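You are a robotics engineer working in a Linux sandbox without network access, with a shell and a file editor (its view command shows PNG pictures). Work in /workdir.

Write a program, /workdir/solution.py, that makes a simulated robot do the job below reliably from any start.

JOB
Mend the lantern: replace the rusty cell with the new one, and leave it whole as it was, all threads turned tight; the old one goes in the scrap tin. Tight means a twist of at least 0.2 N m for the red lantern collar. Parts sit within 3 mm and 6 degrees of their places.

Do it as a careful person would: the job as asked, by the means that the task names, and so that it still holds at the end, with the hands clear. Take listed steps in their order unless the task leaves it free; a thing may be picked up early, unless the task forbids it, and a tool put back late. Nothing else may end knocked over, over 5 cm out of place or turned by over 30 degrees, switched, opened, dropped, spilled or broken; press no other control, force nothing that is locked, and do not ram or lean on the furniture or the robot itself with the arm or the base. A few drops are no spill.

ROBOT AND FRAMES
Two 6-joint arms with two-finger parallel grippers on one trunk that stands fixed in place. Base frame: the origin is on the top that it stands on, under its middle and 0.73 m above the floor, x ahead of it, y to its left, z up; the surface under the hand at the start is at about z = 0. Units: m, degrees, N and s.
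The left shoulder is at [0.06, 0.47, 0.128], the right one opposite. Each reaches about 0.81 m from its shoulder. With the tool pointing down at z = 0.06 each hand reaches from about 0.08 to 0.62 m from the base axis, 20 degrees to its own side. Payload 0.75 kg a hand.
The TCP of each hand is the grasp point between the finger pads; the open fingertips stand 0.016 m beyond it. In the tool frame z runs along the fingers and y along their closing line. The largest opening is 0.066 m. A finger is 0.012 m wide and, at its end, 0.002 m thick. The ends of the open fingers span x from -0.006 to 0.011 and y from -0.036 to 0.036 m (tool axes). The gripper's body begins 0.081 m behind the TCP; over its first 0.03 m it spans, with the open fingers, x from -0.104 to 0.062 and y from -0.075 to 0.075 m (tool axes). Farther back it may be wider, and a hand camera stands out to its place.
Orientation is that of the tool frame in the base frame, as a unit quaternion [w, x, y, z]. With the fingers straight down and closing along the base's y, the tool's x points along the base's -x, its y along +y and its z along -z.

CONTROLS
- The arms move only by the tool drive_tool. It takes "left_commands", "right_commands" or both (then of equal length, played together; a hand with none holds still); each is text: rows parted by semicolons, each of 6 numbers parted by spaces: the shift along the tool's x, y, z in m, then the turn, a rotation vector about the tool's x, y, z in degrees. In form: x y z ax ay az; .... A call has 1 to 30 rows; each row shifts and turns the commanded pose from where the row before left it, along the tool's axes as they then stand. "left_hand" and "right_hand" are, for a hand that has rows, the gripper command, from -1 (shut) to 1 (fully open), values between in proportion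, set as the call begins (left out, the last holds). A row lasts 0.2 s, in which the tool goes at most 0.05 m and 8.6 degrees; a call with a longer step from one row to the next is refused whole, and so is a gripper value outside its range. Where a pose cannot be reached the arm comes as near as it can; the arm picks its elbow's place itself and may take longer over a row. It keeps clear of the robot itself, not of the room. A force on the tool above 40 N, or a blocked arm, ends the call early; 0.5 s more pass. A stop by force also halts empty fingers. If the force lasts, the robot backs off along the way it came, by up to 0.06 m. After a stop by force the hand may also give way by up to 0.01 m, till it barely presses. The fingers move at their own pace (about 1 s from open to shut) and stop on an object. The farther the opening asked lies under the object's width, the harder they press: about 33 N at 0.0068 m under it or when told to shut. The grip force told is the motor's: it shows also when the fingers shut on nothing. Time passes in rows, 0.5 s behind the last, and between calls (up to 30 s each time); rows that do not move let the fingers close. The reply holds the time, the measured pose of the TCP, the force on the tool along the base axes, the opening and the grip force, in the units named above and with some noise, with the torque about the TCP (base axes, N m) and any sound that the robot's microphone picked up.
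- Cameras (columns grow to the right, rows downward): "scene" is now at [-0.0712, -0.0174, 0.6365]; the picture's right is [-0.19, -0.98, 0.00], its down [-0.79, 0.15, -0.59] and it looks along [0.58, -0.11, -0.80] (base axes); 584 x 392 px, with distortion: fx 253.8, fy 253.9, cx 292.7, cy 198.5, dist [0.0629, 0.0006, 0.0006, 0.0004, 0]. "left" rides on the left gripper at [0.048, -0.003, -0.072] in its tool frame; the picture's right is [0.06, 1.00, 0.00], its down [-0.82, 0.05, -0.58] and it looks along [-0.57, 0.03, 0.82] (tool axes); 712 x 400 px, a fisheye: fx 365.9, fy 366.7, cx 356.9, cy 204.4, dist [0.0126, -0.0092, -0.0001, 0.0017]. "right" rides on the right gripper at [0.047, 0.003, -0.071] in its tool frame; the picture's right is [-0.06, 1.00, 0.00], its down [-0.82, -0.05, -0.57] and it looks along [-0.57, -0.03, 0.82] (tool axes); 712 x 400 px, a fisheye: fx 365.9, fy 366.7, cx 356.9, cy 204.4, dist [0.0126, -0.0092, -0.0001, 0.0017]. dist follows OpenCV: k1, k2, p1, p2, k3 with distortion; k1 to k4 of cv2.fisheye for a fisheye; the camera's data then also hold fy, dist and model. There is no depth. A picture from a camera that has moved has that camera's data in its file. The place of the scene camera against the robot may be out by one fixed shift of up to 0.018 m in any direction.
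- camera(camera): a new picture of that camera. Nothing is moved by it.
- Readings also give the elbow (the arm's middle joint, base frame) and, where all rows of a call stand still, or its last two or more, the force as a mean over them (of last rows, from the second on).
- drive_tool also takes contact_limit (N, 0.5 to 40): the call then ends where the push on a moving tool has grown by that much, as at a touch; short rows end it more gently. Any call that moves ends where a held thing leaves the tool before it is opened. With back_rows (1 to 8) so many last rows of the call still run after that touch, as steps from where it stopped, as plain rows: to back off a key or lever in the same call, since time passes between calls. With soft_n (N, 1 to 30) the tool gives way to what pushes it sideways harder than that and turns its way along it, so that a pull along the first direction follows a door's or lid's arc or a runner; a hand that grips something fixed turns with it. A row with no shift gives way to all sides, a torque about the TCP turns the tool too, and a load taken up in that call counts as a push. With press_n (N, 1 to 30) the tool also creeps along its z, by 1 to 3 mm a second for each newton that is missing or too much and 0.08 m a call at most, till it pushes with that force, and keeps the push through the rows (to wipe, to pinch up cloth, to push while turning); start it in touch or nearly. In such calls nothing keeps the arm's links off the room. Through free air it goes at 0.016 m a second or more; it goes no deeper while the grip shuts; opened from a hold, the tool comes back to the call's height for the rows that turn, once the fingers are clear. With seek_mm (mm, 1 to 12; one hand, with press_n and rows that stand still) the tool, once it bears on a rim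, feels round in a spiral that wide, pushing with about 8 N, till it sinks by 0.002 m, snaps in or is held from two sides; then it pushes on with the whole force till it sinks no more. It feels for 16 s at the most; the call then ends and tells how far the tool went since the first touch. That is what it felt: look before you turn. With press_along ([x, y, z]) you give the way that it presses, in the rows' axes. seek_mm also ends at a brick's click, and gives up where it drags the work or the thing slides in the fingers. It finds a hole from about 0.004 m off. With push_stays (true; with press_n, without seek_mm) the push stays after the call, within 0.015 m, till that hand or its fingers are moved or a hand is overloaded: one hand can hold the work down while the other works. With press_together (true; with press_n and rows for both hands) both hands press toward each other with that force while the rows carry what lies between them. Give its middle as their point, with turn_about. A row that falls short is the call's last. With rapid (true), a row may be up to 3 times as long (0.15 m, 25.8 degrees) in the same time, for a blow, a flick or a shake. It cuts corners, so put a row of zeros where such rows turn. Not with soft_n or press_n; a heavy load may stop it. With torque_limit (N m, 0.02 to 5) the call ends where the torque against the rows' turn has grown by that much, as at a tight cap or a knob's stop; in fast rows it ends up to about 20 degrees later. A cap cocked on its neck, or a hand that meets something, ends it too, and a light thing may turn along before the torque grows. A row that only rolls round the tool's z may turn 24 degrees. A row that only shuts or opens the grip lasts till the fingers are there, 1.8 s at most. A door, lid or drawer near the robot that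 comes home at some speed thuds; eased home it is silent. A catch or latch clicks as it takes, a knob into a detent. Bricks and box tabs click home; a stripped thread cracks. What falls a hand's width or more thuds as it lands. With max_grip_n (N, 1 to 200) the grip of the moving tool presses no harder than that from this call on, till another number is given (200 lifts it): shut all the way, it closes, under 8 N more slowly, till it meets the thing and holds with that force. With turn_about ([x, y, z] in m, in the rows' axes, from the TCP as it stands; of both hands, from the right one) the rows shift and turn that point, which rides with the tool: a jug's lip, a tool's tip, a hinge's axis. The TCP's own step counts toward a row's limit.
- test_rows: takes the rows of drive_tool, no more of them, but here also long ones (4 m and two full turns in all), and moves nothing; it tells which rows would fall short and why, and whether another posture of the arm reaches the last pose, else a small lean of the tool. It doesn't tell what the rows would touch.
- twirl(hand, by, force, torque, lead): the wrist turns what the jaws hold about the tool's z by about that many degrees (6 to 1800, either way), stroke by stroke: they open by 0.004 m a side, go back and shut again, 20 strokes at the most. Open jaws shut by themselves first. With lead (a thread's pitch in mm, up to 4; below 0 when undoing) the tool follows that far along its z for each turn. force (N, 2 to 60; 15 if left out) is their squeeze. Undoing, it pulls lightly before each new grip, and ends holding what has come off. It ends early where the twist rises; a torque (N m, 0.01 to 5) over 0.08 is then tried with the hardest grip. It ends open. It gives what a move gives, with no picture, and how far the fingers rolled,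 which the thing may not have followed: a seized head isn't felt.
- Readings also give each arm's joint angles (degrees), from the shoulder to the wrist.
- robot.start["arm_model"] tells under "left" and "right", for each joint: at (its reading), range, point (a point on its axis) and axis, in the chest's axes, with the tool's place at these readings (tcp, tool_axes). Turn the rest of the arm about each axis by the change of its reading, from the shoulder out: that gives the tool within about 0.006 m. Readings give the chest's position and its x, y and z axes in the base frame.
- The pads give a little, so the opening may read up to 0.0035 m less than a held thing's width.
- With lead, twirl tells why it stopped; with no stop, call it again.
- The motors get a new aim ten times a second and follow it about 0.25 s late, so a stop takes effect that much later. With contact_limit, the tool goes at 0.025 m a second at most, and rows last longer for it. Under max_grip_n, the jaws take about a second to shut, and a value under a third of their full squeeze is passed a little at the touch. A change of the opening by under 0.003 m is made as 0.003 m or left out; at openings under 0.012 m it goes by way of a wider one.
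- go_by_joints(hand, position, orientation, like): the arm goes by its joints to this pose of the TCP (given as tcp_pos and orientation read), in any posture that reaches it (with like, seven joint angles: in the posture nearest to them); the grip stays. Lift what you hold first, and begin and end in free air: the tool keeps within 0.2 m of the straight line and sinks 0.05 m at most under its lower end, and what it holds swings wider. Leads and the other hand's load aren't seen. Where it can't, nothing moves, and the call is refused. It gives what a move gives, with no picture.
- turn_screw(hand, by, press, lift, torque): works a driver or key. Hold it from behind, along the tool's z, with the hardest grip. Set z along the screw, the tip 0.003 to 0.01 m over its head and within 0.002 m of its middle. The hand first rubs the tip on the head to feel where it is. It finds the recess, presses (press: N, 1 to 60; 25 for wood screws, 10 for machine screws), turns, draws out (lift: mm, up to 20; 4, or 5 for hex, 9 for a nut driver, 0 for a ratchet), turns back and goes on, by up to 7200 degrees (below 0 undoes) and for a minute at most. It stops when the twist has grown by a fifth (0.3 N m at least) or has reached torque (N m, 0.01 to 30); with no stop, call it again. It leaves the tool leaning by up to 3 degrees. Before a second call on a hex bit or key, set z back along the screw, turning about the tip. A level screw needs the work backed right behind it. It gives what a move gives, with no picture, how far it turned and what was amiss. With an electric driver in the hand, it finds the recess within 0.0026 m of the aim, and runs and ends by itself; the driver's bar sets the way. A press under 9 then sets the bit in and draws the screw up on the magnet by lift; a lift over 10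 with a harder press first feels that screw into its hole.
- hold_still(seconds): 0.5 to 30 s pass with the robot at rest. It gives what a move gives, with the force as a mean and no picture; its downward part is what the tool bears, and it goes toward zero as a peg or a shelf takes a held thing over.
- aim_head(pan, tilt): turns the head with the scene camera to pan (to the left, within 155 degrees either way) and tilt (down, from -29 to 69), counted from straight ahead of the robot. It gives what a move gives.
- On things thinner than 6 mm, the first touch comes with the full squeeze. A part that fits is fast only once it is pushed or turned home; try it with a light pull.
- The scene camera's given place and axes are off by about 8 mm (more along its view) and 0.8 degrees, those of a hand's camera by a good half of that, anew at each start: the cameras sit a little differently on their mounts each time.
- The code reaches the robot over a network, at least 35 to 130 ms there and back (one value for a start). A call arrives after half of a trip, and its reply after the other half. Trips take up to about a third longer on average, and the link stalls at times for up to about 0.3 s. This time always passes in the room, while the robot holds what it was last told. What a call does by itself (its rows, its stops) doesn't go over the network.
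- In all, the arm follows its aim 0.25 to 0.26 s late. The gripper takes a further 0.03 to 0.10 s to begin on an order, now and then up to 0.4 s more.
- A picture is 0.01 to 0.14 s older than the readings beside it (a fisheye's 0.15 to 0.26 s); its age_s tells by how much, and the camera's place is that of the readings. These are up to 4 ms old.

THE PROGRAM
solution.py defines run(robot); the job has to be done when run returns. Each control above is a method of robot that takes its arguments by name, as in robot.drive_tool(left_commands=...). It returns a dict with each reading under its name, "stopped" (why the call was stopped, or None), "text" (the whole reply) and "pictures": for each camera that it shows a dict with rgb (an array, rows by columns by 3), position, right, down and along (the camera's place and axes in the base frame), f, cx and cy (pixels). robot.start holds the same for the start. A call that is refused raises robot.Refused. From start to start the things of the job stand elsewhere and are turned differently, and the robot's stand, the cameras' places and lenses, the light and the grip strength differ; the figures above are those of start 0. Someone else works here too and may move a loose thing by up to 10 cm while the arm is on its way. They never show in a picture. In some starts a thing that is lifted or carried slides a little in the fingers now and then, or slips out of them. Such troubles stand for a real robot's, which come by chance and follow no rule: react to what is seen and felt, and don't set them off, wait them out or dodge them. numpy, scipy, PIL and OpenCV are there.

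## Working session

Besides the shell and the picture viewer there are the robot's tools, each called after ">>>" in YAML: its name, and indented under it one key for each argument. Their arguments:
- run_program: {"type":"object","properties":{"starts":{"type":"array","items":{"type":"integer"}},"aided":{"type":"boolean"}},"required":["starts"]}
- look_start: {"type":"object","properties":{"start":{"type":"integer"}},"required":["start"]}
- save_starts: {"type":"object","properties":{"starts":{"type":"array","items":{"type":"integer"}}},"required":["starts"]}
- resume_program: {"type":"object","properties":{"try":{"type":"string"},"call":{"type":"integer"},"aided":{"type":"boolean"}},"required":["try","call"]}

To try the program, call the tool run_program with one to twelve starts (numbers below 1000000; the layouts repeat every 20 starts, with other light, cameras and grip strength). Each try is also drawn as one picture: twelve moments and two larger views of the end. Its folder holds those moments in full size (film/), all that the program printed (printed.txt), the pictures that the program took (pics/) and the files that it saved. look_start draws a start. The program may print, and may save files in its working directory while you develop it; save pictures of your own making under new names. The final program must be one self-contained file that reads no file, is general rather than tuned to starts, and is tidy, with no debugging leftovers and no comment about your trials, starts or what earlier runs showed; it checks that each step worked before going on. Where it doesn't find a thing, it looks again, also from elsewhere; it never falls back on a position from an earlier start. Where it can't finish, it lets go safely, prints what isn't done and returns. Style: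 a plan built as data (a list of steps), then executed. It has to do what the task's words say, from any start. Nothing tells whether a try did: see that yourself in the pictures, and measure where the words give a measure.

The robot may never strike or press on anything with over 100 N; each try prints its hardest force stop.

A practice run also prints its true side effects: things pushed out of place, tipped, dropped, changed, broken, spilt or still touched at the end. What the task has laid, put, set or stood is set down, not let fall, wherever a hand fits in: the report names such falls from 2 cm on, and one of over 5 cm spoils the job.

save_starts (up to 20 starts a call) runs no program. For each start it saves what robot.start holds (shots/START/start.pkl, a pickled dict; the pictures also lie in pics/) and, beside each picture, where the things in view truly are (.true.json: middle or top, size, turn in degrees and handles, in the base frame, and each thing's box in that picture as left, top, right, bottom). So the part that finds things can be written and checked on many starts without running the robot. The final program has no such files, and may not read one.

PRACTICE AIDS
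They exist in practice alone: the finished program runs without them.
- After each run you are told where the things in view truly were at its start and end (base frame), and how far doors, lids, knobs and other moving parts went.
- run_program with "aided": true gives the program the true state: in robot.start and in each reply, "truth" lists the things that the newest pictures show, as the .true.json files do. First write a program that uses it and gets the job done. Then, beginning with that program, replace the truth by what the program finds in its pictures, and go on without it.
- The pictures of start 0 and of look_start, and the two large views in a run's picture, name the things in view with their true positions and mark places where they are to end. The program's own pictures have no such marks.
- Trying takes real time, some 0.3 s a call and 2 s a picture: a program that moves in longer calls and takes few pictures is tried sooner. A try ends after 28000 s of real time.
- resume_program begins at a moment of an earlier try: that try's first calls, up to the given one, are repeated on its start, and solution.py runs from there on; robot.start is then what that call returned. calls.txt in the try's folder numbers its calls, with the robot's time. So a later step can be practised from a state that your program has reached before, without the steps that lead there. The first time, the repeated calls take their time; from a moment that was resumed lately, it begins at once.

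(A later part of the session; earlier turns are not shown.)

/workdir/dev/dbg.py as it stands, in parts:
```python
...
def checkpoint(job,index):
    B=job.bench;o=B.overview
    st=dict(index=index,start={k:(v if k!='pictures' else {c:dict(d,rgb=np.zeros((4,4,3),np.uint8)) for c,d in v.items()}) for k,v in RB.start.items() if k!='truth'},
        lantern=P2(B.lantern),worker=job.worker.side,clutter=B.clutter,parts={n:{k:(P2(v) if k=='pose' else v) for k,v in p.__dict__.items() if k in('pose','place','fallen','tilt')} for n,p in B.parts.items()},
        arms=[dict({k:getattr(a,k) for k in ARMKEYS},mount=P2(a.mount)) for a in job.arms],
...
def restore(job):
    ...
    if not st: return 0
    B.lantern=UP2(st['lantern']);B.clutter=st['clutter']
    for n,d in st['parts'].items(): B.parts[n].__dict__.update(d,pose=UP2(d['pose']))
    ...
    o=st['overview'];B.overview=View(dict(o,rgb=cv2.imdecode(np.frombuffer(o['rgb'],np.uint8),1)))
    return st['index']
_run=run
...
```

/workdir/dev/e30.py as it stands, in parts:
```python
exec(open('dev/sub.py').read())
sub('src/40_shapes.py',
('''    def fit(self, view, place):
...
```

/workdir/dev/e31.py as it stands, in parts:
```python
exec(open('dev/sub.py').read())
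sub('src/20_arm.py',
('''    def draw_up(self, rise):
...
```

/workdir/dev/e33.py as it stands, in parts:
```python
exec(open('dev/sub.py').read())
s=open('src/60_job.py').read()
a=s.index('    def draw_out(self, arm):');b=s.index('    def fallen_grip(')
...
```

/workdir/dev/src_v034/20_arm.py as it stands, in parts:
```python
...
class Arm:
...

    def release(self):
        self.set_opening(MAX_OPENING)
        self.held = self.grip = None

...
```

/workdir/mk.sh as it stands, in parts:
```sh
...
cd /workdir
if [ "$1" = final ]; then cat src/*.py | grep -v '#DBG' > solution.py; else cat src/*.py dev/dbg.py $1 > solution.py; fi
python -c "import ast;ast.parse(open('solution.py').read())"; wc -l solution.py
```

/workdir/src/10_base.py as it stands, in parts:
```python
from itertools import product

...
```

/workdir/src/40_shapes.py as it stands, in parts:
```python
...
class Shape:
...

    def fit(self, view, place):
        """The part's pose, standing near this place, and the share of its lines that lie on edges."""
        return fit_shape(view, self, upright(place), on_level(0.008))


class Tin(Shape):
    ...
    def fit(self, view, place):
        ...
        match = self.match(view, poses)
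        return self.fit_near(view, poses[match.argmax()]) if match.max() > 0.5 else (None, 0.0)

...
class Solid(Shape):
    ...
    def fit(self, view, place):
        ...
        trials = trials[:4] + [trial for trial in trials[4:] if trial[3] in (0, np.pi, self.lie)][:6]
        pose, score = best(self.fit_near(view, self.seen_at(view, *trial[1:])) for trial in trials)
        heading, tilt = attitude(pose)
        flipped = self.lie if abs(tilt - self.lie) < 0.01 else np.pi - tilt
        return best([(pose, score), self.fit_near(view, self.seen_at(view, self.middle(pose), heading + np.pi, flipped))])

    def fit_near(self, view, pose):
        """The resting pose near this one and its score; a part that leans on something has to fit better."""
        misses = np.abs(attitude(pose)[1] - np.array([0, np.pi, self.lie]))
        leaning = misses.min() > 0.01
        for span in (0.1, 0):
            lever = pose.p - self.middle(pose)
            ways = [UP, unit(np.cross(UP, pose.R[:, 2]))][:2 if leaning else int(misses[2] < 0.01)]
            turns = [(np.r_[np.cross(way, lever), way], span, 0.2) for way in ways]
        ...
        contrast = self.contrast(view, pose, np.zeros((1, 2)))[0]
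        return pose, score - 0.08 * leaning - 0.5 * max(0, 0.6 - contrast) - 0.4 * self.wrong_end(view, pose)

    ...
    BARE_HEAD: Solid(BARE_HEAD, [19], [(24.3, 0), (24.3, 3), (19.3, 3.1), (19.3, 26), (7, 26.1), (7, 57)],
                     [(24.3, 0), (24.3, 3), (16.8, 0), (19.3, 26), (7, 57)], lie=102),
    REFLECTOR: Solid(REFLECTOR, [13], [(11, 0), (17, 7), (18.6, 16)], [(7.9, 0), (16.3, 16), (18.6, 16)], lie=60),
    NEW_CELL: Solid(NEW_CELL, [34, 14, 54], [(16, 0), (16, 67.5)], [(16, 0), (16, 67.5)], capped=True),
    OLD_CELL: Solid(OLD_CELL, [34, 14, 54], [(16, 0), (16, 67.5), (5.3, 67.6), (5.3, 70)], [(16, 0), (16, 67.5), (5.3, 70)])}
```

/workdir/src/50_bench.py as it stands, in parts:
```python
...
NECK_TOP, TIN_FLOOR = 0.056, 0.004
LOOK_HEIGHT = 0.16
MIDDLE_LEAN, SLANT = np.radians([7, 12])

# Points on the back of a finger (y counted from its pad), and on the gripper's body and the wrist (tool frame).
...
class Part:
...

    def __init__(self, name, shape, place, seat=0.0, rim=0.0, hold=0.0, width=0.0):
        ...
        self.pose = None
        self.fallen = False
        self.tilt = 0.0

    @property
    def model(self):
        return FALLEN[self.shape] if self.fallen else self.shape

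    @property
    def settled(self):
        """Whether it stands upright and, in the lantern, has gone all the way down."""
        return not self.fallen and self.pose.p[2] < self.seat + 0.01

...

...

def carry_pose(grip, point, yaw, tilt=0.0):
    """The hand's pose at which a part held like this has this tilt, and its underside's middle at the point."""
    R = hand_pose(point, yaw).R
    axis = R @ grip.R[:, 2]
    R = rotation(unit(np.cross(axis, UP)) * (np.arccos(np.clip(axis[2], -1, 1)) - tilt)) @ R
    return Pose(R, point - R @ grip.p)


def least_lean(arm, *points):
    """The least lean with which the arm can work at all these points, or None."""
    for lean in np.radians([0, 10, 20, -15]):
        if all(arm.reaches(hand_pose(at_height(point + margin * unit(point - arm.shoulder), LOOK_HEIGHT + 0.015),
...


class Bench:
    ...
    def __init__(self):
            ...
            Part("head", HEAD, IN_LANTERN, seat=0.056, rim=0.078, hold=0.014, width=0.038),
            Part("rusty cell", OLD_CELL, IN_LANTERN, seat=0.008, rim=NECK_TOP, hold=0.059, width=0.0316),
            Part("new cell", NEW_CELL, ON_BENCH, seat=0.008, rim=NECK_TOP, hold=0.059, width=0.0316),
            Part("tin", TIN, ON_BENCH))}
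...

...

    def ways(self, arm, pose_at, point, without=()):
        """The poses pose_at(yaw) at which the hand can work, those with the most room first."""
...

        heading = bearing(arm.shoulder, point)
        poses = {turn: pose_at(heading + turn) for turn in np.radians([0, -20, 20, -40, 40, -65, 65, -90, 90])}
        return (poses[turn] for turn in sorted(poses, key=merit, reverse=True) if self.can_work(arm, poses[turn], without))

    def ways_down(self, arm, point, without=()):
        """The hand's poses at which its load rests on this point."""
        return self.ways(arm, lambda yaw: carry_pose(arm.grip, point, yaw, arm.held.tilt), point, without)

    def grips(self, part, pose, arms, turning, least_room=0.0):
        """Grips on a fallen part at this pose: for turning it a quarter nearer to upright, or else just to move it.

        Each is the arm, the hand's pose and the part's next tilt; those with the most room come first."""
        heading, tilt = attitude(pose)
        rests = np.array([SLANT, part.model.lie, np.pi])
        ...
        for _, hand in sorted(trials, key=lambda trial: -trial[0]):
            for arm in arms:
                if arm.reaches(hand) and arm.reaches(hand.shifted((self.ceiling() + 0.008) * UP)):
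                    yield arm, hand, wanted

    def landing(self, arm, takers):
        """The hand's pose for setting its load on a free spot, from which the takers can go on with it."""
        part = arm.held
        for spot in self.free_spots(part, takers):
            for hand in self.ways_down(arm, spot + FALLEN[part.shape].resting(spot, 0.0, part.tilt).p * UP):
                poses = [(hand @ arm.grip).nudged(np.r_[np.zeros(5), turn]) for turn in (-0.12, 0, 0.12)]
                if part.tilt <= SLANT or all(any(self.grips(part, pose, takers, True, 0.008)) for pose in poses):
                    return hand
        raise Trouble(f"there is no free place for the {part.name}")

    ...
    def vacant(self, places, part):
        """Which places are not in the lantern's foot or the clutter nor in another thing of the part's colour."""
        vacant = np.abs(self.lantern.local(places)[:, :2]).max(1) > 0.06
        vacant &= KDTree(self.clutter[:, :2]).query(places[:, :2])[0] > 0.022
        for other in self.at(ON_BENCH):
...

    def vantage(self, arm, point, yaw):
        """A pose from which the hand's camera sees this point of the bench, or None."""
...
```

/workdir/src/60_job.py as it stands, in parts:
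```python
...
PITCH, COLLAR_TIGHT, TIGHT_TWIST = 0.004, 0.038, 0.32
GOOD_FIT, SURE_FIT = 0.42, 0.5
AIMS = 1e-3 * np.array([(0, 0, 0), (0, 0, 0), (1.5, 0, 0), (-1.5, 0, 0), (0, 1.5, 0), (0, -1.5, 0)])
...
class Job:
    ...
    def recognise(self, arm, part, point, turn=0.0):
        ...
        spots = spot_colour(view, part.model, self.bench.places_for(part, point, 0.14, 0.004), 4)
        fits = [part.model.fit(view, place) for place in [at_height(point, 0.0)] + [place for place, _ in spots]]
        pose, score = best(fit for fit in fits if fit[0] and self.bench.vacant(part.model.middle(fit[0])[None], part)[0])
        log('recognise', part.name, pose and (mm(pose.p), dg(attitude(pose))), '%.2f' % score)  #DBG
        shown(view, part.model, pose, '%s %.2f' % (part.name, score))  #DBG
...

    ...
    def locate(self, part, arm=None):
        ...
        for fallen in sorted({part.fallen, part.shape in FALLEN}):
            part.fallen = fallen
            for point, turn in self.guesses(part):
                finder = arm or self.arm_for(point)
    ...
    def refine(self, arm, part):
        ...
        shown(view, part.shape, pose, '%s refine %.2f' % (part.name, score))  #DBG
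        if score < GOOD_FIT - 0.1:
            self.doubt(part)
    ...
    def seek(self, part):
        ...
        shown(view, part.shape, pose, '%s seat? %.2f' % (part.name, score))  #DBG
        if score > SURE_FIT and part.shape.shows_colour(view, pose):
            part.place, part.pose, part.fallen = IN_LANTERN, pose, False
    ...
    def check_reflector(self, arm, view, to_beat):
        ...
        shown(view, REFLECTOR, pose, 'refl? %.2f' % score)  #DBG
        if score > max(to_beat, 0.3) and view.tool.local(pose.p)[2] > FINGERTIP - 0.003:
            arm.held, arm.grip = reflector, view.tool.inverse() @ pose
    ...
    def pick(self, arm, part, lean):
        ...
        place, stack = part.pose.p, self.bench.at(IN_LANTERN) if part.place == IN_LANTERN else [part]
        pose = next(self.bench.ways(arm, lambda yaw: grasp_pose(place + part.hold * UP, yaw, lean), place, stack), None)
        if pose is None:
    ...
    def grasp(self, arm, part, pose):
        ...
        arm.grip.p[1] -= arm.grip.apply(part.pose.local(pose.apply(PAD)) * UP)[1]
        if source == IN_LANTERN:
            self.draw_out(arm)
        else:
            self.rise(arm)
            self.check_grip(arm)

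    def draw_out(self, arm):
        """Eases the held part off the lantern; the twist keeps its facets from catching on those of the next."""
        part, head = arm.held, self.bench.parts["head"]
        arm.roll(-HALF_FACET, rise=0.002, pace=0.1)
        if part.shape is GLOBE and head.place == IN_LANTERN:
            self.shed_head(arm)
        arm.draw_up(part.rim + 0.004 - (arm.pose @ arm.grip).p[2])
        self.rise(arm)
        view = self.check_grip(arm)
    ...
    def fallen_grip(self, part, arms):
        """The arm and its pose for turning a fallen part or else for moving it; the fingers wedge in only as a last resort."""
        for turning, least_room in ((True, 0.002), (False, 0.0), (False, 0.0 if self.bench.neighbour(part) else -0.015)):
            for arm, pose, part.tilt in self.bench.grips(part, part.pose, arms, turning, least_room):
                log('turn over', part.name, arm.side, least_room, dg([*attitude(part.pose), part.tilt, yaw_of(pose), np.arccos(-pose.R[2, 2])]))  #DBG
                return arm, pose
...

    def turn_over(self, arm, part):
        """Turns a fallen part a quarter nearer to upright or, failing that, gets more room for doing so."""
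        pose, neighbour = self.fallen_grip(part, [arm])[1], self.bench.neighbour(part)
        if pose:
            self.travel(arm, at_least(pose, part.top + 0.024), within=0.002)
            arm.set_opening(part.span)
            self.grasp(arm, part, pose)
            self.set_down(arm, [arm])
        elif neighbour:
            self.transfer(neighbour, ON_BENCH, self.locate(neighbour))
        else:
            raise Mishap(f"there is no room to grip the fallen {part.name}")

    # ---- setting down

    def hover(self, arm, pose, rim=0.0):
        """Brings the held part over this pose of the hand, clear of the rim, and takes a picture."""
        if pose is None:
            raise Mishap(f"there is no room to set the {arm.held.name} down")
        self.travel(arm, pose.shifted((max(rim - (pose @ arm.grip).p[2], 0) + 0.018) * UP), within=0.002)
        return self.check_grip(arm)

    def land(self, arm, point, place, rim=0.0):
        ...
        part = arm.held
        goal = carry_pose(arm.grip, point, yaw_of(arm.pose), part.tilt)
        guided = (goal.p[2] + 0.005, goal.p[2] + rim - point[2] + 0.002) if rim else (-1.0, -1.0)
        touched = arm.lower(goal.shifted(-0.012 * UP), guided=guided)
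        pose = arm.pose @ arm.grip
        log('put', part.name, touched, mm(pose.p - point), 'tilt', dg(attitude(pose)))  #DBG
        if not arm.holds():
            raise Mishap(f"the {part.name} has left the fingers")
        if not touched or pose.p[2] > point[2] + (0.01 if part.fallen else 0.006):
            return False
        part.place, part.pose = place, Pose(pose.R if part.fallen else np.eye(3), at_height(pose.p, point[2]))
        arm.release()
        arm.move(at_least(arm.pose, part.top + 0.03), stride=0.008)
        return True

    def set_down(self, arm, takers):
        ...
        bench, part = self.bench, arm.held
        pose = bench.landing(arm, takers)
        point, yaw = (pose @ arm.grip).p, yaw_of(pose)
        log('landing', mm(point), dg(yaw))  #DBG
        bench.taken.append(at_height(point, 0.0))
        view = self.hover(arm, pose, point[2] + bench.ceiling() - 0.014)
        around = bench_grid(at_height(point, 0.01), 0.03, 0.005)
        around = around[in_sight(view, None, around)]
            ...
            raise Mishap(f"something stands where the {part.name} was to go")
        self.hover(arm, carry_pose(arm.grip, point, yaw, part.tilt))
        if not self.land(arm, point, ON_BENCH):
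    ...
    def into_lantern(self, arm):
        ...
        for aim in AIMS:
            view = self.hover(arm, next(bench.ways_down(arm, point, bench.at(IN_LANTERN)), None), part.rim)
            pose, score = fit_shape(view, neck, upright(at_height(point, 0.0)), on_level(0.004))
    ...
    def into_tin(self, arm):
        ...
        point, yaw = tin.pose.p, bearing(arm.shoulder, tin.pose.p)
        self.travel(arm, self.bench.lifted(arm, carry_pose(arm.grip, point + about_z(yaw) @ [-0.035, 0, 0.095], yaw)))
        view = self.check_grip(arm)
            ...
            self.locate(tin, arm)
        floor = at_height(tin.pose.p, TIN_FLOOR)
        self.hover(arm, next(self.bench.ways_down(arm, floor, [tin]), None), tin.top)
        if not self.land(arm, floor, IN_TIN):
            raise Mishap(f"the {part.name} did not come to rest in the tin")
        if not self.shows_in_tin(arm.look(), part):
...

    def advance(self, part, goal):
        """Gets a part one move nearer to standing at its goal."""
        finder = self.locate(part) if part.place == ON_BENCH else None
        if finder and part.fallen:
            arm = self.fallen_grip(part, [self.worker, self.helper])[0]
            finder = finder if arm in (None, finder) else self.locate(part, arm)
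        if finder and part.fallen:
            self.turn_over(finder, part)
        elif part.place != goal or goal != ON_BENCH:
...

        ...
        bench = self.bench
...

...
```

```bash
cd /workdir; cp -r src dev/src_v035; cat > dev/e1.py <<'E'
exec(open('dev/sub.py').read())
sub('src/20_arm.py',('''    def release(self):
        self.set_opening(MAX_OPENING)
''','''    def release(self, opening=MAX_OPENING):
        self.set_opening(opening)
'''))
sub('src/40_shapes.py',
('''    def fit(self, view, place):
        """The part's pose, standing near this place, and the share of its lines that lie on edges."""
        return fit_shape(view, self, upright(place), on_level(0.008))
''','''    def fits(self, view, place):
        """The poses that the part may have near this place, each with the share of its lines that lie on edges."""
        return [fit_shape(view, self, upright(place), on_level(0.008))]
'''),
('''    def fit(self, view, place):
        """The tin's pose near this place, and the share of its rim that lies on edges."""
''','''    def fits(self, view, place):
'''),
("return self.fit_near(view, poses[match.argmax()]) if match.max() > 0.5 else (None, 0.0)","return [self.fit_near(view, poses[match.argmax()])] if match.max() > 0.5 else []"),
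('''    def fit(self, view, place):
        places, trials''','''    def leans(self, pose):
        return np.abs(attitude(pose)[1] - np.array([0, np.pi, self.lie])).min() > 0.01

    def fits(self, view, place):
        places, trials'''),
('''        pose, score = best(self.fit_near(view, self.seen_at(view, *trial[1:])) for trial in trials)
        heading, tilt = attitude(pose)
        flipped = self.lie if abs(tilt - self.lie) < 0.01 else np.pi - tilt
        return best([(pose, score), self.fit_near(view, self.seen_at(view, self.middle(pose), heading + np.pi, flipped))])
''','''        fits = [self.fit_near(view, self.seen_at(view, *trial[1:])) for trial in trials]
        for leaning in {self.leans(pose) for pose, _ in fits}:
            pose = best(fit for fit in fits if self.leans(fit[0]) == leaning)[0]
            heading, tilt = attitude(pose)
            flipped = self.lie if abs(tilt - self.lie) < 0.01 else np.pi - tilt
            fits.append(self.fit_near(view, self.seen_at(view, self.middle(pose), heading + np.pi, flipped)))
        return fits
'''),
('''        """The resting pose near this one and its score; a part that leans on something has to fit better."""
        misses = np.abs(attitude(pose)[1] - np.array([0, np.pi, self.lie]))
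        leaning = misses.min() > 0.01
''','''        """The resting pose near this one and its score."""
        free_turns = 2 if self.leans(pose) else int(abs(attitude(pose)[1] - self.lie) < 0.01)
'''),
("[:2 if leaning else int(misses[2] < 0.01)]","[:free_turns]"),
("score - 0.08 * leaning - 0.5","score - 0.5"),
("(7, 57)], lie=102)","(7, 57)], lie=109)"),
("[(16, 0), (16, 67.5)], [(16, 0), (16, 67.5)], capped=True","[(16, 0), (16, 66.8)], [(16, 0), (16, 66.8)], capped=True"),
)
sub('src/50_bench.py',
('''LOOK_HEIGHT = 0.16
MIDDLE_LEAN, SLANT = np.radians([7, 12])
''','''LOOK_HEIGHT, SEARCH_RADIUS = 0.16, 0.43
MIDDLE_LEAN, SLANT = np.radians([7, 12])
TURNS = np.radians([0, -20, 20, -40, 40, -65, 65, -90, 90])
'''),
('''        self.fallen = False
        self.tilt = 0.0
''','''        self.fallen = self.shaken = False
        self.tilt = 0.0
'''),
('''def carry_pose(grip, point, yaw, tilt=0.0):
    """The hand's pose at which a part held like this has this tilt, and its underside's middle at the point."""
    R = hand_pose(point, yaw).R
    axis = R @ grip.R[:, 2]
    R = rotation(unit(np.cross(axis, UP)) * (np.arccos(np.clip(axis[2], -1, 1)) - tilt)) @ R
    return Pose(R, point - R @ grip.p)
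''','''def raising(pose):
    """The axis about which a part at this pose turns towards upright."""
    return unit(np.cross(pose.R[:, 2], UP))


def carry_pose(arm, point, yaw):
    """The hand's pose at which its load has the tilt that it is to get, and rests with its middle over the point."""
    part, hand = arm.held, hand_pose(point, yaw)
    load = hand @ arm.grip
    heading, tilt = attitude(load)
    R = rotation(raising(load) * (tilt - part.tilt)) @ hand.R
    return Pose(R, FALLEN[part.shape].resting(point, heading, part.tilt).p + point[2] * UP - R @ arm.grip.p)
'''),
("np.radians([0, 10, 20, -15])","np.radians([0, 10, 20, -15, -30])"),
("Part(\"rusty cell\", OLD_CELL, IN_LANTERN, seat=0.008, rim=NECK_TOP, hold=0.059","Part(\"rusty cell\", OLD_CELL, IN_LANTERN, seat=0.008, rim=NECK_TOP, hold=0.046"),
("Part(\"new cell\", NEW_CELL, ON_BENCH, seat=0.008, rim=NECK_TOP, hold=0.059","Part(\"new cell\", NEW_CELL, ON_BENCH, seat=0.008, rim=NECK_TOP, hold=0.046"),
('''    @property
    def span(self):''','''    @property
    def waist(self):
        """The point at which the pads take it where it stands; in the lantern the fingertips stay above the neck."""
        lowest = NECK_TOP + 0.003 + FINGERTIP - PAD[2] if self.place == IN_LANTERN else 0.0
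        return at_height(self.pose.p, max(self.pose.p[2] + self.hold, lowest))

    @property
    def span(self):'''),
("def ways(self, arm, pose_at, point, without=()):","def ways(self, arm, pose_at, point, without=(), turns=TURNS):"),
("for turn in np.radians([0, -20, 20, -40, 40, -65, 65, -90, 90])}","for turn in turns}"),
('''    def ways_down(self, arm, point, without=()):
        """The hand's poses at which its load rests on this point."""
        return self.ways(arm, lambda yaw: carry_pose(arm.grip, point, yaw, arm.held.tilt), point, without)

    def grips(self, part, pose, arms, turning, least_room=0.0):
        """Grips on a fallen part at this pose: for turning it a quarter nearer to upright, or else just to move it.

        Each is the arm, the hand's pose and the part's next tilt; those with the most room come first."""
''','''    def ways_down(self, arm, point, without=(), turns=TURNS):
        """The hand's poses at which its load rests on this point."""
        return self.ways(arm, lambda yaw: carry_pose(arm, point, yaw), point, without, turns)

    def way_into_tin(self, arm):
        """The hand's pose at which its load rests in the tin, lengthwise if it is lying; or None."""
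        floor = at_height(self.tin.pose.p, TIN_FLOOR)
        lengthwise = wrapped(yaw_of(self.tin.pose) - bearing(arm.shoulder, floor), np.pi)
        return next(self.ways_down(arm, floor, [self.tin], [lengthwise] if arm.held.fallen else TURNS), None)

    def grips(self, arm, part, pose, turning, least_room):
        """Grips on a fallen part at this pose: for turning it a quarter nearer to upright, or else just to move it.

        Each is the hand's pose and the part's next tilt; those with the most room come first."""
'''),
('''            for arm in arms:
                if arm.reaches(hand) and arm.reaches(hand.shifted((self.ceiling() + 0.008) * UP)):
                    yield arm, hand, wanted
''','''            if arm.reaches(hand) and arm.reaches(hand.shifted((self.ceiling() + 0.008) * UP)):
                yield hand, wanted
'''),
('''        """The hand's pose for setting its load on a free spot, from which the takers can go on with it."""
''','''        """A free spot for the arm's load, from which the takers can go on with it, and the hand's pose there."""
'''),
('''            for hand in self.ways_down(arm, spot + FALLEN[part.shape].resting(spot, 0.0, part.tilt).p * UP):
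                poses = [(hand @ arm.grip).nudged(np.r_[np.zeros(5), turn]) for turn in (-0.12, 0, 0.12)]
                if part.tilt <= SLANT or all(any(self.grips(part, pose, takers, True, 0.008)) for pose in poses):
                    return hand
''','''            for hand in self.ways_down(arm, spot):
                poses = [(hand @ arm.grip).nudged(np.r_[np.zeros(5), turn]) for turn in (-0.12, 0, 0.12)]
                if part.tilt <= SLANT or all(any(self.grips(takers[0], part, pose, True, 0.008)) for pose in poses):
                    return spot, hand
'''),
('''        """Which places are not in the lantern's foot or the clutter nor in another thing of the part's colour."""
        vacant = np.abs(self.lantern.local(places)[:, :2]).max(1) > 0.06
''','''        """Which places are near the lantern, but not in it, in the clutter or in another thing of the part's colour."""
        around = self.lantern.local(places)[:, :2]
        vacant = (np.abs(around).max(1) > 0.06) & (np.linalg.norm(around, axis=1) < SEARCH_RADIUS)
'''),
('''    def vantage(self, arm, point, yaw):''','''    def oddness(self, part, pose):
        """How much better a part has to fit at this pose: one that leans needs something to lean on."""
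        middle = part.shape.middle(pose)[None]
        if not self.vacant(middle, part)[0]:
            return 1.0
        if not part.fallen or not part.model.leans(pose):
            return 0.0
        return 0.08 if self.room(middle, [part])[0] < 0.05 else 0.25

    def vantage(self, arm, point, yaw):'''),
)
sub('src/60_job.py',
('''        fits = [part.model.fit(view, place) for place in [at_height(point, 0.0)] + [place for place, _ in spots]]
        pose, score = best(fit for fit in fits if fit[0] and self.bench.vacant(part.model.middle(fit[0])[None], part)[0])
''','''        pose, score = best((pose, score - self.bench.oddness(part, pose))
                           for place in [at_height(point, 0.0)] + [place for place, _ in spots]
                           for pose, score in part.model.fits(view, place))
'''),
('''            part.fallen = fallen
''','''            part.fallen, part.shaken = fallen, fallen or part.shaken
'''),
("        if score > SURE_FIT and part.shape.shows_colour(view, pose):","        if score > (SURE_FIT if part.shape.colour == \"grey\" else FAIR_FIT) and part.shape.shows_colour(view, pose):"),
("GOOD_FIT, SURE_FIT = 0.42, 0.5","FAIR_FIT, GOOD_FIT, SURE_FIT = 0.32, 0.42, 0.5"),
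("        if score < GOOD_FIT - 0.1:","        if score < FAIR_FIT:"),
("if score > max(to_beat, 0.3) and","if score > max(to_beat, FAIR_FIT) and"),
("grasp_pose(place + part.hold * UP, yaw, lean), place, stack), None)","grasp_pose(part.waist, yaw, lean), place, stack), None)"),
('''        if source == IN_LANTERN:
            self.draw_out(arm)
        else:
            self.rise(arm)
            self.check_grip(arm)
''','''        if source == IN_LANTERN:
            self.draw_out(arm)
        else:
            self.lift_off(arm)

    def lift_off(self, arm):
        """Lifts the held part off the bench; a lying head is tipped up first, so that its reflector stays on."""
        part = arm.held
        tipped = arm.pose.nudged(np.r_[0.02 * UP, 0.5 * raising(part.pose)])
        if part.shape is HEAD and attitude(part.pose)[1] > 1.4 and arm.reaches(self.bench.lifted(arm, tipped)):
            arm.move(tipped)
        self.rise(arm)
        self.check_grip(arm)
'''),
('''        """The arm and its pose for turning a fallen part or else for moving it; the fingers wedge in only as a last resort."""
        for turning, least_room in ((True, 0.002), (False, 0.0), (False, 0.0 if self.bench.neighbour(part) else -0.015)):
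            for arm, pose, part.tilt in self.bench.grips(part, part.pose, arms, turning, least_room):
''','''        """The arm and its pose for turning a fallen part or else for moving it; the fingers wedge in as a last resort."""
        kinds = [(True, 0.002)] * (part.shape is not OLD_CELL) + [(False, 0.0)] + [(False, -0.015)] * (not self.bench.neighbour(part))
        for (turning, least_room), arm in product(kinds, arms):
            for pose, part.tilt in self.bench.grips(arm, part, part.pose, turning, least_room):
'''),
('''    def turn_over(self, arm, part):
        """Turns a fallen part a quarter nearer to upright or, failing that, gets more room for doing so."""
        pose, neighbour = self.fallen_grip(part, [arm])[1], self.bench.neighbour(part)
        if pose:
            self.travel(arm, at_least(pose, part.top + 0.024), within=0.002)
            arm.set_opening(part.span)
            self.grasp(arm, part, pose)
            self.set_down(arm, [arm])
        elif neighbour:
            self.transfer(neighbour, ON_BENCH, self.locate(neighbour))
        else:
            raise Mishap(f"there is no room to grip the fallen {part.name}")
''','''    def pick_fallen(self, arm, part):
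        """Takes a fallen part and tells whether it did; where there is no room for that, it moves a neighbour away."""
        pose, neighbour = self.fallen_grip(part, [arm])[1], self.bench.neighbour(part)
        if pose:
            self.travel(arm, at_least(pose, part.top + 0.024), within=0.002)
            arm.set_opening(part.span)
            self.grasp(arm, part, pose)
        elif neighbour:
            self.transfer(neighbour, ON_BENCH, self.locate(neighbour))
        else:
            raise Mishap(f"there is no room to grip the fallen {part.name}")
        return pose is not None
'''),
('''    def hover(self, arm, pose, rim=0.0):
        """Brings the held part over this pose of the hand, clear of the rim, and takes a picture."""
        if pose is None:
            raise Mishap(f"there is no room to set the {arm.held.name} down")
        self.travel(arm, pose.shifted((max(rim - (pose @ arm.grip).p[2], 0) + 0.018) * UP), within=0.002)
''','''    def hover(self, arm, pose, rise=0.0):
        """Brings the held part a little more than this rise above that pose of the hand, and takes a picture."""
        if pose is None:
            raise Mishap(f"there is no room to set the {arm.held.name} down")
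        self.travel(arm, pose.shifted((rise + 0.018) * UP), within=0.002)
'''),
('''        goal = carry_pose(arm.grip, point, yaw_of(arm.pose), part.tilt)
        guided = (goal.p[2] + 0.005, goal.p[2] + rim - point[2] + 0.002) if rim else (-1.0, -1.0)
        touched = arm.lower(goal.shifted(-0.012 * UP), guided=guided)
''','''        goal = carry_pose(arm, point, yaw_of(arm.pose))
        stop = at_least(goal, NECK_TOP + FINGERTIP) if rim else goal
        guided = (stop.p[2] + 0.005, goal.p[2] + rim - point[2] + 0.002) if rim else (-1.0, -1.0)
        touched = arm.lower(stop.shifted(-0.012 * UP), guided=guided)
'''),
("log('put', part.name, touched, mm(pose.p - point),","log('put', part.name, touched, mm(pose.p - (goal @ arm.grip).p), mm(stop.p[2] - goal.p[2]),"),
('''        if not touched or pose.p[2] > point[2] + (0.01 if part.fallen else 0.006):
            return False
        part.place, part.pose = place, Pose(pose.R if part.fallen else np.eye(3), at_height(pose.p, point[2]))
        arm.release()
        arm.move(at_least(arm.pose, part.top + 0.03), stride=0.008)
        return True
''','''        if not touched or pose.p[2] > (stop @ arm.grip).p[2] + (0.01 if part.fallen else 0.006):
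            return False
        part.place, part.pose = place, Pose(pose.R if part.fallen else np.eye(3), at_height(pose.p, (goal @ arm.grip).p[2]))
        arm.release(part.span)
        arm.move(at_least(arm.pose, part.top + 0.03), stride=0.008)
        if part.fallen:
            arm.release()
        return True
'''),
('''        pose = bench.landing(arm, takers)
        point, yaw = (pose @ arm.grip).p, yaw_of(pose)
        log('landing', mm(point), dg(yaw))  #DBG
        bench.taken.append(at_height(point, 0.0))
        view = self.hover(arm, pose, point[2] + bench.ceiling() - 0.014)
''','''        point, pose = bench.landing(arm, takers)
        log('landing', mm(point), dg(yaw_of(pose)))  #DBG
        bench.taken.append(point)
        view = self.hover(arm, pose, bench.ceiling() - 0.014)
'''),
("self.hover(arm, carry_pose(arm.grip, point, yaw, part.tilt))","self.hover(arm, carry_pose(arm, point, yaw_of(pose)))"),
("bench.at(IN_LANTERN)), None), part.rim)","bench.at(IN_LANTERN)), None), part.rim - part.seat)"),
("carry_pose(arm.grip, point + about_z(yaw) @ [-0.035, 0, 0.095], yaw)","carry_pose(arm, point + about_z(yaw) @ [-0.035, 0, 0.095], yaw)"),
('''        floor = at_height(tin.pose.p, TIN_FLOOR)
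        self.hover(arm, next(self.bench.ways_down(arm, floor, [tin]), None), tin.top)
        if not self.land(arm, floor, IN_TIN):
''','''        self.hover(arm, self.bench.way_into_tin(arm), tin.top - TIN_FLOOR)
        if not self.land(arm, at_height(tin.pose.p, TIN_FLOOR), IN_TIN):
'''),
('''        finder = self.locate(part) if part.place == ON_BENCH else None
        if finder and part.fallen:
            arm = self.fallen_grip(part, [self.worker, self.helper])[0]
            finder = finder if arm in (None, finder) else self.locate(part, arm)
        if finder and part.fallen:
            self.turn_over(finder, part)
        elif part.place != goal or goal != ON_BENCH:
            self.transfer(part, goal, finder)
''','''        target = self.bench.tin.pose.p if goal == IN_TIN else self.bench.lantern.p
        arms = sorted(self.arms, key=lambda arm: gap(arm.shoulder, target))
        finder = self.locate(part) if part.place == ON_BENCH else None
        if finder and part.fallen:
            arm = self.fallen_grip(part, arms)[0]
            finder = finder if arm in (None, finder) else self.locate(part, arm)
        if not finder or not part.fallen:
            if part.place != ON_BENCH or goal != ON_BENCH:
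                self.transfer(part, goal, finder)
        elif self.pick_fallen(finder, part):
            if goal == IN_TIN and self.bench.way_into_tin(finder):
                self.into_tin(finder)
            else:
                self.set_down(finder, arms if goal == IN_TIN else [finder])
'''),
('''        ends = [part.pose.p] + {ON_BENCH: [], IN_TIN: [bench.tin.pose.p], IN_LANTERN: [bench.lantern.p]}[goal]
        arms = [self.worker, self.helper] if part.place == ON_BENCH else [self.worker]
        arm, takers = next((arm for arm in arms if least_lean(arm, *ends) is not None), None), [self.worker]
        if arm is None:
            arm, takers, goal, ends = self.arm_for(part.pose.p), self.arms, ON_BENCH, ends[:1]
        if goal == ON_BENCH:
            ends.append(next(bench.free_spots(part, takers), part.pose.p))
        lean = least_lean(arm, *ends)
        if lean is None:
            raise Trouble(f"the {part.name} is out of reach")
        log('transfer', part.name, arm.side, 'lean', dg(lean), goal, mm(ends[-1]))  #DBG
''','''        for arm, goal, end, takers in self.routes(part, goal):
            lean = least_lean(arm, part.pose.p, end)
            if lean is not None:
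                break
        else:
            raise Trouble(f"the {part.name} is out of reach")
        log('transfer', part.name, arm.side, 'lean', dg(lean), goal, mm(end))  #DBG
'''),
('''    def transfer(self, part, goal, finder):
        """Moves a standing part to its goal or, to hand it over to the other arm, to a spot of the bench."""
        bench = self.bench
''','''    def routes(self, part, goal):
        """Ways to move a standing part, the best first: straight to its goal, else by way of a spot of the bench.

        Each is the arm, the place and the point to which it brings the part, and the arms that are to reach it there."""
        bench, nearest = self.bench, self.arm_for(part.pose.p)
        if goal != ON_BENCH:
            for arm in [self.worker, self.helper] if part.place == ON_BENCH else [self.worker]:
                yield arm, goal, (bench.tin.pose if goal == IN_TIN else bench.lantern).p, None
        for takers in [[self.worker]] * (goal == ON_BENCH) + [self.arms, [nearest]]:
            for spot in islice(bench.free_spots(part, takers), 12):
                yield nearest, ON_BENCH, spot, takers

    def transfer(self, part, goal, finder):
        """Moves a standing part along the best route that can be made with one grip."""
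'''),
('''    def screw_down(self):''','''    def feel_for_reflector(self):
        """After the light head has had a fall, feels with the fingers whether its reflector is still on it."""
        arm, bench = self.worker, self.bench
        head, reflector = bench.parts["head"], bench.parts["reflector"]
        if head.shaken and reflector.place == ON_HEAD:
            point = at_height(head.pose.p, reflector.seat + reflector.hold)
            pose = grasp_pose(point, bearing(arm.shoulder, point), least_lean(arm, point))
            self.travel(arm, at_least(pose, head.top + 0.024), within=0.001)
            arm.move(pose, stride=0.006, within=0.001)
            arm.set_opening(reflector.width - 0.008, max_grip_n=SQUEEZE)
            missing = arm.opening < reflector.width - 0.005
            log('felt', arm.opening)  #DBG
            arm.release()
            if missing:
                head.shape = BARE_HEAD
                self.doubt(reflector)
                raise Mishap("the reflector has come off the light head")

    def screw_down(self):'''),
('''                self.doubt(arm.held)
''','''                self.doubt(arm.held)
                self.bench.taken.clear()
'''),
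('''    ("put the reflector back, if it has come off"''','''    ("make sure that it has its reflector", Job.feel_for_reflector),
    ("put the reflector back, if it has come off"'''),
("if part.place == ON_HEAD or part.place == goal and part.settled:","if part.place == ON_HEAD or part.place == goal and (goal == IN_TIN or part.settled):"),
)
sub('src/10_base.py',("from itertools import product","from itertools import islice, product"))
sub('dev/dbg.py',("B.clutter=st['clutter']","B.clutter=st['clutter'];old=B.clutter.shape[1]==4\n    if old: B.clutter=np.c_[B.clutter[:,:2],np.tile([0,0,0,.018,.2],(len(B.clutter),1))]"),
("    return st['index']","    return st['index']+(st['index']>=9 and not st.get('v2'))"),
("st=dict(index=index,","st=dict(index=index,v2=1,"),("'fallen','tilt')","'fallen','tilt','shaken')"))
E
python dev/e1.py && ./mk.sh; sed -n '/def put(/,/def feel_for/p' src/60_job.py
```

```text
2114 solution.py
    def put(self, name, goal):
        part = self.bench.parts[name]
        for _ in range(8):
            if part.place == ON_HEAD or part.place == goal and (goal == IN_TIN or part.settled):
                return
            self.advance(part, goal)
        raise Trouble(f"the {name} could not be put {goal}")

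    def feel_for_reflector(self):
```

```bash
cd /workdir; cat > dev/e2.py <<'E'
exec(open('dev/sub.py').read())
s=open('src/60_job.py').read()
a=s.index('    def pick_fallen(');b=s.index('    # ---- setting down')
s=s[:a].rstrip()+'\n\n'+s[b:]
a=s.index('    def advance(');b=s.index('    def routes(')
s=s[:a]+'''    # ---- moving a part

    def advance(self, part, goal):
        """Gets a part one move nearer to its goal."""
        finder = self.locate(part) if part.place == ON_BENCH else None
        if finder and part.fallen:
            self.rescue(part, goal, finder)
        elif part.place != ON_BENCH or goal != ON_BENCH:
            self.transfer(part, goal, finder)

    def rescue(self, part, goal, finder):
        """Takes a fallen part into the tin or turns it towards upright; failing that, makes room for doing so."""
        bench = self.bench
        arms = sorted(self.arms, key=lambda arm: gap(arm.shoulder, (bench.tin.pose if goal == IN_TIN else bench.lantern).p))
        arm, pose = self.fallen_grip(part, arms)
        if arm not in (None, finder):
            self.locate(part, arm)
            if not part.fallen:
                return
            arm, pose = self.fallen_grip(part, [arm])
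        if arm is None:
            neighbour = bench.neighbour(part)
            if neighbour is None:
                raise Mishap(f"there is no room to grip the fallen {part.name}")
            self.transfer(neighbour, ON_BENCH, self.locate(neighbour))
            return
        self.travel(arm, at_least(pose, part.top + 0.024), within=0.002)
        arm.set_opening(part.span)
        self.grasp(arm, part, pose)
        if goal == IN_TIN and bench.way_into_tin(arm):
            self.into_tin(arm)
        else:
            self.set_down(arm, arms if goal == IN_TIN else [arm])

'''+s[b:]
open('src/60_job.py','w').write(s)
sub('src/60_job.py',("islice(bench.free_spots(part, takers), 12)","bench.free_spots(part, takers)"),
('''        kinds = [(True, 0.002)] * (part.shape is not OLD_CELL) + [(False, 0.0)] + [(False, -0.015)] * (not self.bench.neighbour(part))
''','''        turn, move, wedge = (True, 0.002), (False, 0.0), (False, -0.015)
        kinds = [turn] * (part.shape is not OLD_CELL) + [move] + [wedge] * (self.bench.neighbour(part) is None)
'''))
sub('src/10_base.py',("from itertools import islice, product","from itertools import product"))
E
python dev/e2.py && ./mk.sh; grep -n "\.fit(" src/*.py; awk 'length>120 && !/#DBG/{print FILENAME": "FNR": "length}' src/*.py
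```

```text
2119 solution.py
src/20_arm.py: 213: 124
src/40_shapes.py: 106: 125
src/40_shapes.py: 182: 127
src/40_shapes.py: 197: 130
src/40_shapes.py: 439: 125
src/40_shapes.py: 448: 125
src/50_bench.py: 16: 124
src/50_bench.py: 101: 123
src/50_bench.py: 149: 129
src/50_bench.py: 179: 123
src/50_bench.py: 188: 123
src/50_bench.py: 243: 123
src/50_bench.py: 279: 122
src/60_job.py: 37: 122
src/60_job.py: 191: 122
src/60_job.py: 326: 122
src/60_job.py: 357: 124
src/60_job.py: 432: 124
src/60_job.py: 456: 121
src/60_job.py: 510: 123
```

>>> run_program:
  starts: [101,102,81,94,97,114]
  aided: true

```text
start 101: the program ran to its end; ended at 1097 s after 817 calls; force stops 0; side effects: none; picture: runs/036_start101/film.png
truly, at the start (base frame, m): cell middle [0.332, -0.04, 0.035], turned 100.0 degrees; white light head middle [0.33, 0.11, 0.085], turned -90.0 degrees; silver reflector middle [0.33, 0.11, 0.09], turned -90.0 degrees; clear lantern globe middle [0.33, 0.11, 0.092], turned -90.0 degrees; red lantern collar middle [0.33, 0.11, 0.059], turned -90.0 degrees; scrap tin top [0.265, -0.185, 0.004], turned -78.0 degrees; red lantern foot middle [0.329, 0.11, 0.028], turned -90.0 degrees; scrap tin middle [0.265, -0.185, 0.02], turned -78.0 degrees; leaflet middle [0.59, 0.196, 0.133], turned -74.0 degrees; porcelain fuse cover middle [0.38, -0.41, 0.016], turned -86.0 degrees; brown switch dome middle [0.49, -0.385, 0.013], turned -90.0 degrees; red cartridge fuse middle [0.275, -0.418, 0.011], turned -86.0 degrees
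truly, at the end (base frame, m): white light head middle [0.33, 0.11, 0.085], turned -85.0 degrees; silver reflector middle [0.329, 0.11, 0.09], turned -84.0 degrees; clear lantern globe middle [0.33, 0.11, 0.092], turned -91.0 degrees; red lantern collar middle [0.33, 0.11, 0.059], turned 84.0 degrees; rusty cell middle [0.266, -0.185, 0.039], turned -121.0 degrees; scrap tin top [0.265, -0.185, 0.004], turned -78.0 degrees; porcelain fuse cover middle [0.38, -0.41, 0.016], turned -86.0 degrees; porcelain fuse cover middle [0.38, -0.48, 0.016], turned -88.0 degrees; red cartridge fuse middle [0.275, -0.418, 0.011], turned -86.0 degrees; blue cartridge fuse middle [0.275, -0.484, 0.011], turned -87.0 degrees; porcelain fuse cover middle [0.38, -0.55, 0.016], turned -93.0 degrees; yellow cartridge fuse middle [0.275, -0.55, 0.011], turned -95.0 degrees; brown switch dome middle [0.49, -0.385, 0.013], turned -90.0 degrees; porcelain tumbler switch middle [0.49, -0.47, 0.02], turned -90.0 degrees; porcelain tumbler switch middle [0.49, -0.55, 0.02], turned -90.0 degrees; scrap tin middle [0.265, -0.185, 0.02], turned -78.0 degrees
The lantern is mended.

start 102: the program ran to its end; ended at 1063 s after 808 calls; force stops 0; side effects: none; picture: runs/036_start102/film.png
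truly, at the start (base frame, m): cell middle [0.247, 0.079, 0.035], turned 69.0 degrees; white light head middle [0.28, 0.16, 0.085], turned -90.0 degrees; silver reflector middle [0.28, 0.16, 0.09], turned -90.0 degrees; clear lantern globe middle [0.28, 0.16, 0.092], turned -90.0 degrees; red lantern collar middle [0.28, 0.16, 0.059], turned -90.0 degrees; scrap tin top [0.302, -0.131, 0.004], turned -88.0 degrees; porcelain fuse cover middle [0.33, -0.5, 0.016], turned -93.0 degrees; porcelain fuse cover middle [0.33, -0.43, 0.016], turned -88.0 degrees; porcelain tumbler switch middle [0.44, -0.5, 0.02], turned -90.0 degrees; porcelain tumbler switch middle [0.44, -0.42, 0.02], turned -90.0 degrees; porcelain fuse cover middle [0.33, -0.36, 0.016], turned -86.0 degrees; brown switch dome middle [0.44, -0.335, 0.013], turned -90.0 degrees; yellow cartridge fuse middle [0.225, -0.5, 0.011], turned -95.0 degrees; blue cartridge fuse middle [0.225, -0.434, 0.011], turned -87.0 degrees; red cartridge fuse middle [0.225, -0.368, 0.011], turned -86.0 degrees; red lantern foot middle [0.279, 0.16, 0.028], turned -90.0 degrees
truly, at the end (base frame, m): white light head middle [0.28, 0.159, 0.085], turned -86.0 degrees; silver reflector middle [0.28, 0.158, 0.09], turned -87.0 degrees; clear lantern globe middle [0.28, 0.159, 0.092], turned -89.0 degrees; red lantern collar middle [0.28, 0.16, 0.059], turned 78.0 degrees; rusty cell middle [0.301, -0.129, 0.039], turned -137.0 degrees; scrap tin top [0.302, -0.131, 0.004], turned -88.0 degrees; porcelain fuse cover middle [0.33, -0.43, 0.016], turned -88.0 degrees; porcelain fuse cover middle [0.33, -0.36, 0.016], turned -86.0 degrees; porcelain fuse cover middle [0.33, -0.5, 0.016], turned -93.0 degrees; blue cartridge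 fuse middle [0.225, -0.434, 0.011], turned -87.0 degrees; red cartridge fuse middle [0.225, -0.368, 0.011], turned -86.0 degrees; porcelain tumbler switch middle [0.44, -0.42, 0.02], turned -90.0 degrees; yellow cartridge fuse middle [0.225, -0.5, 0.011], turned -95.0 degrees; brown switch dome middle [0.44, -0.335, 0.013], turned -90.0 degrees; porcelain tumbler switch middle [0.44, -0.5, 0.02], turned -90.0 degrees; red lantern foot middle [0.28, 0.16, 0.028], turned -91.0 degrees
The lantern is mended.

start 81: the program ran to its end; ended at 1046 s after 792 calls; force stops 0; side effects: none; picture: runs/036_start81/film.png
truly, at the start (base frame, m): cell middle [0.332, -0.04, 0.035], turned 100.0 degrees; white light head middle [0.33, 0.11, 0.085], turned -90.0 degrees; silver reflector middle [0.33, 0.11, 0.09], turned -90.0 degrees; clear lantern globe middle [0.33, 0.11, 0.092], turned -90.0 degrees; red lantern collar middle [0.33, 0.11, 0.059], turned -90.0 degrees; scrap tin top [0.265, -0.185, 0.004], turned -78.0 degrees; red lantern foot middle [0.329, 0.11, 0.028], turned -90.0 degrees; leaflet middle [0.591, 0.196, 0.133], turned -74.0 degrees; scrap tin middle [0.265, -0.185, 0.02], turned -78.0 degrees
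truly, at the end (base frame, m): white light head middle [0.33, 0.109, 0.085], turned -89.0 degrees; silver reflector middle [0.33, 0.109, 0.09], turned -89.0 degrees; clear lantern globe middle [0.331, 0.109, 0.092], turned -88.0 degrees; red lantern collar middle [0.331, 0.109, 0.059], turned 64.0 degrees; rusty cell middle [0.265, -0.185, 0.039], turned -124.0 degrees; scrap tin top [0.265, -0.185, 0.004], turned -78.0 degrees; porcelain fuse cover middle [0.38, -0.41, 0.016], turned -86.0 degrees; porcelain fuse cover middle [0.38, -0.48, 0.016], turned -88.0 degrees; red cartridge fuse middle [0.275, -0.418, 0.011], turned -86.0 degrees; blue cartridge fuse middle [0.275, -0.484, 0.011], turned -87.0 degrees; porcelain fuse cover middle [0.38, -0.55, 0.016], turned -93.0 degrees; yellow cartridge fuse middle [0.275, -0.55, 0.011], turned -95.0 degrees; brown switch dome middle [0.49, -0.385, 0.013], turned -90.0 degrees; porcelain tumbler switch middle [0.49, -0.47, 0.02], turned -90.0 degrees; porcelain tumbler switch middle [0.49, -0.55, 0.02], turned -90.0 degrees; scrap tin middle [0.265, -0.185, 0.02], turned -78.0 degrees
The lantern is mended.

start 94: the program ran to its end; ended at 1054 s after 807 calls; force stops 0; side effects: none; picture: runs/036_start94/film.png
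truly, at the start (base frame, m): cell middle [0.326, 0.192, 0.035], turned -70.0 degrees; white light head middle [0.33, 0.11, 0.085], turned -90.0 degrees; silver reflector middle [0.33, 0.11, 0.09], turned -90.0 degrees; clear lantern globe middle [0.33, 0.11, 0.092], turned -90.0 degrees; red lantern collar middle [0.33, 0.11, 0.059], turned -90.0 degrees; scrap tin top [0.329, -0.083, 0.004], turned -109.0 degrees; scrap tin middle [0.329, -0.083, 0.02], turned -109.0 degrees; red lantern foot middle [0.329, 0.11, 0.028], turned -90.0 degrees; leaflet middle [0.665, 0.14, 0.133], turned -91.0 degrees
truly, at the end (base frame, m): white light head middle [0.33, 0.11, 0.085], turned -74.0 degrees; silver reflector middle [0.33, 0.11, 0.09], turned -78.0 degrees; clear lantern globe middle [0.33, 0.11, 0.092], turned -84.0 degrees; red lantern collar middle [0.33, 0.11, 0.059], turned -78.0 degrees; rusty cell middle [0.33, -0.083, 0.039], turned -136.0 degrees; scrap tin top [0.329, -0.083, 0.004], turned -109.0 degrees; porcelain fuse cover middle [0.38, -0.41, 0.016], turned -86.0 degrees; porcelain fuse cover middle [0.38, -0.48, 0.016], turned -88.0 degrees; red cartridge fuse middle [0.275, -0.418, 0.011], turned -86.0 degrees; blue cartridge fuse middle [0.275, -0.484, 0.011], turned -87.0 degrees; porcelain fuse cover middle [0.38, -0.55, 0.016], turned -93.0 degrees; yellow cartridge fuse middle [0.275, -0.55, 0.011], turned -95.0 degrees; brown switch dome middle [0.49, -0.385, 0.013], turned -90.0 degrees; porcelain tumbler switch middle [0.49, -0.47, 0.02], turned -90.0 degrees; porcelain tumbler switch middle [0.49, -0.55, 0.02], turned -90.0 degrees; red lantern foot middle [0.329, 0.11, 0.028], turned -91.0 degrees
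The lantern is mended.

start 97: the program ran to its end; ended at 1098 s after 836 calls; force stops 0; side effects: none; picture: runs/036_start97/film.png
truly, at the start (base frame, m): cell middle [0.179, -0.092, 0.035], turned 55.0 degrees; white light head middle [0.28, 0.11, 0.085], turned -90.0 degrees; silver reflector middle [0.28, 0.11, 0.09], turned -90.0 degrees; clear lantern globe middle [0.28, 0.11, 0.092], turned -90.0 degrees; red lantern collar middle [0.28, 0.11, 0.059], turned -90.0 degrees; scrap tin top [0.292, -0.155, 0.004], turned -76.0 degrees; scrap tin middle [0.292, -0.155, 0.02], turned -76.0 degrees; red lantern foot middle [0.279, 0.11, 0.028], turned -90.0 degrees; leaflet middle [0.538, 0.016, 0.133], turned -102.0 degrees; brown switch dome middle [0.44, -0.385, 0.013], turned -90.0 degrees; porcelain fuse cover middle [0.33, -0.41, 0.016], turned -86.0 degrees; red cartridge fuse middle [0.225, -0.418, 0.011], turned -86.0 degrees; porcelain fuse cover middle [0.33, -0.48, 0.016], turned -88.0 degrees; porcelain tumbler switch middle [0.44, -0.47, 0.02], turned -90.0 degrees; blue cartridge fuse middle [0.225, -0.484, 0.011], turned -87.0 degrees
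truly, at the end (base frame, m): white light head middle [0.282, 0.109, 0.085], turned -74.0 degrees; silver reflector middle [0.282, 0.108, 0.09], turned -79.0 degrees; clear lantern globe middle [0.281, 0.109, 0.092], turned -94.0 degrees; red lantern collar middle [0.281, 0.109, 0.059], turned 57.0 degrees; rusty cell middle [0.292, -0.151, 0.039], turned -117.0 degrees; scrap tin top [0.292, -0.155, 0.004], turned -76.0 degrees; porcelain fuse cover middle [0.33, -0.41, 0.016], turned -86.0 degrees; porcelain fuse cover middle [0.33, -0.48, 0.016], turned -88.0 degrees; red cartridge fuse middle [0.225, -0.418, 0.011], turned -86.0 degrees; blue cartridge fuse middle [0.225, -0.484, 0.011], turned -87.0 degrees; porcelain fuse cover middle [0.33, -0.55, 0.016], turned -93.0 degrees; yellow cartridge fuse middle [0.225, -0.55, 0.011], turned -95.0 degrees; brown switch dome middle [0.44, -0.385, 0.013], turned -90.0 degrees; porcelain tumbler switch middle [0.44, -0.47, 0.02], turned -90.0 degrees; porcelain tumbler switch middle [0.44, -0.55, 0.02], turned -90.0 degrees; scrap tin middle [0.292, -0.155, 0.02], turned -76.0 degrees
Mishap: the left arm was stopped in row 10 (left hand): the held thing left the tool.
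The lantern is mended.

start 114: the program ran to its end; ended at 1074 s after 801 calls; force stops 0; side effects: none; picture: runs/036_start114/film.png
truly, at the start (base frame, m): cell middle [0.326, 0.192, 0.035], turned -70.0 degrees; white light head middle [0.33, 0.11, 0.085], turned -90.0 degrees; silver reflector middle [0.33, 0.11, 0.09], turned -90.0 degrees; clear lantern globe middle [0.33, 0.11, 0.092], turned -90.0 degrees; red lantern collar middle [0.33, 0.11, 0.059], turned -90.0 degrees; scrap tin top [0.329, -0.083, 0.004], turned -109.0 degrees; scrap tin middle [0.329, -0.083, 0.02], turned -109.0 degrees; red lantern foot middle [0.329, 0.11, 0.028], turned -90.0 degrees; leaflet middle [0.665, 0.14, 0.133], turned -91.0 degrees; porcelain fuse cover middle [0.38, -0.41, 0.016], turned -86.0 degrees; brown switch dome middle [0.49, -0.385, 0.013], turned -90.0 degrees; red cartridge fuse middle [0.275, -0.418, 0.011], turned -86.0 degrees
truly, at the end (base frame, m): white light head middle [0.33, 0.109, 0.085], turned -89.0 degrees; silver reflector middle [0.331, 0.109, 0.09], turned -89.0 degrees; clear lantern globe middle [0.331, 0.108, 0.092], turned -89.0 degrees; red lantern collar middle [0.331, 0.109, 0.059], turned 88.0 degrees; rusty cell middle [0.329, -0.083, 0.039], turned -138.0 degrees; scrap tin top [0.329, -0.083, 0.004], turned -109.0 degrees; porcelain fuse cover middle [0.38, -0.41, 0.016], turned -86.0 degrees; porcelain fuse cover middle [0.38, -0.48, 0.016], turned -88.0 degrees; red cartridge fuse middle [0.275, -0.418, 0.011], turned -86.0 degrees; blue cartridge fuse middle [0.275, -0.484, 0.011], turned -87.0 degrees; porcelain fuse cover middle [0.38, -0.55, 0.016], turned -93.0 degrees; yellow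 cartridge fuse middle [0.275, -0.55, 0.011], turned -95.0 degrees; brown switch dome middle [0.49, -0.385, 0.013], turned -90.0 degrees; porcelain tumbler switch middle [0.49, -0.47, 0.02], turned -90.0 degrees; porcelain tumbler switch middle [0.49, -0.55, 0.02], turned -90.0 degrees; red lantern foot middle [0.33, 0.109, 0.028], turned -90.0 degrees
The lantern is mended.
```

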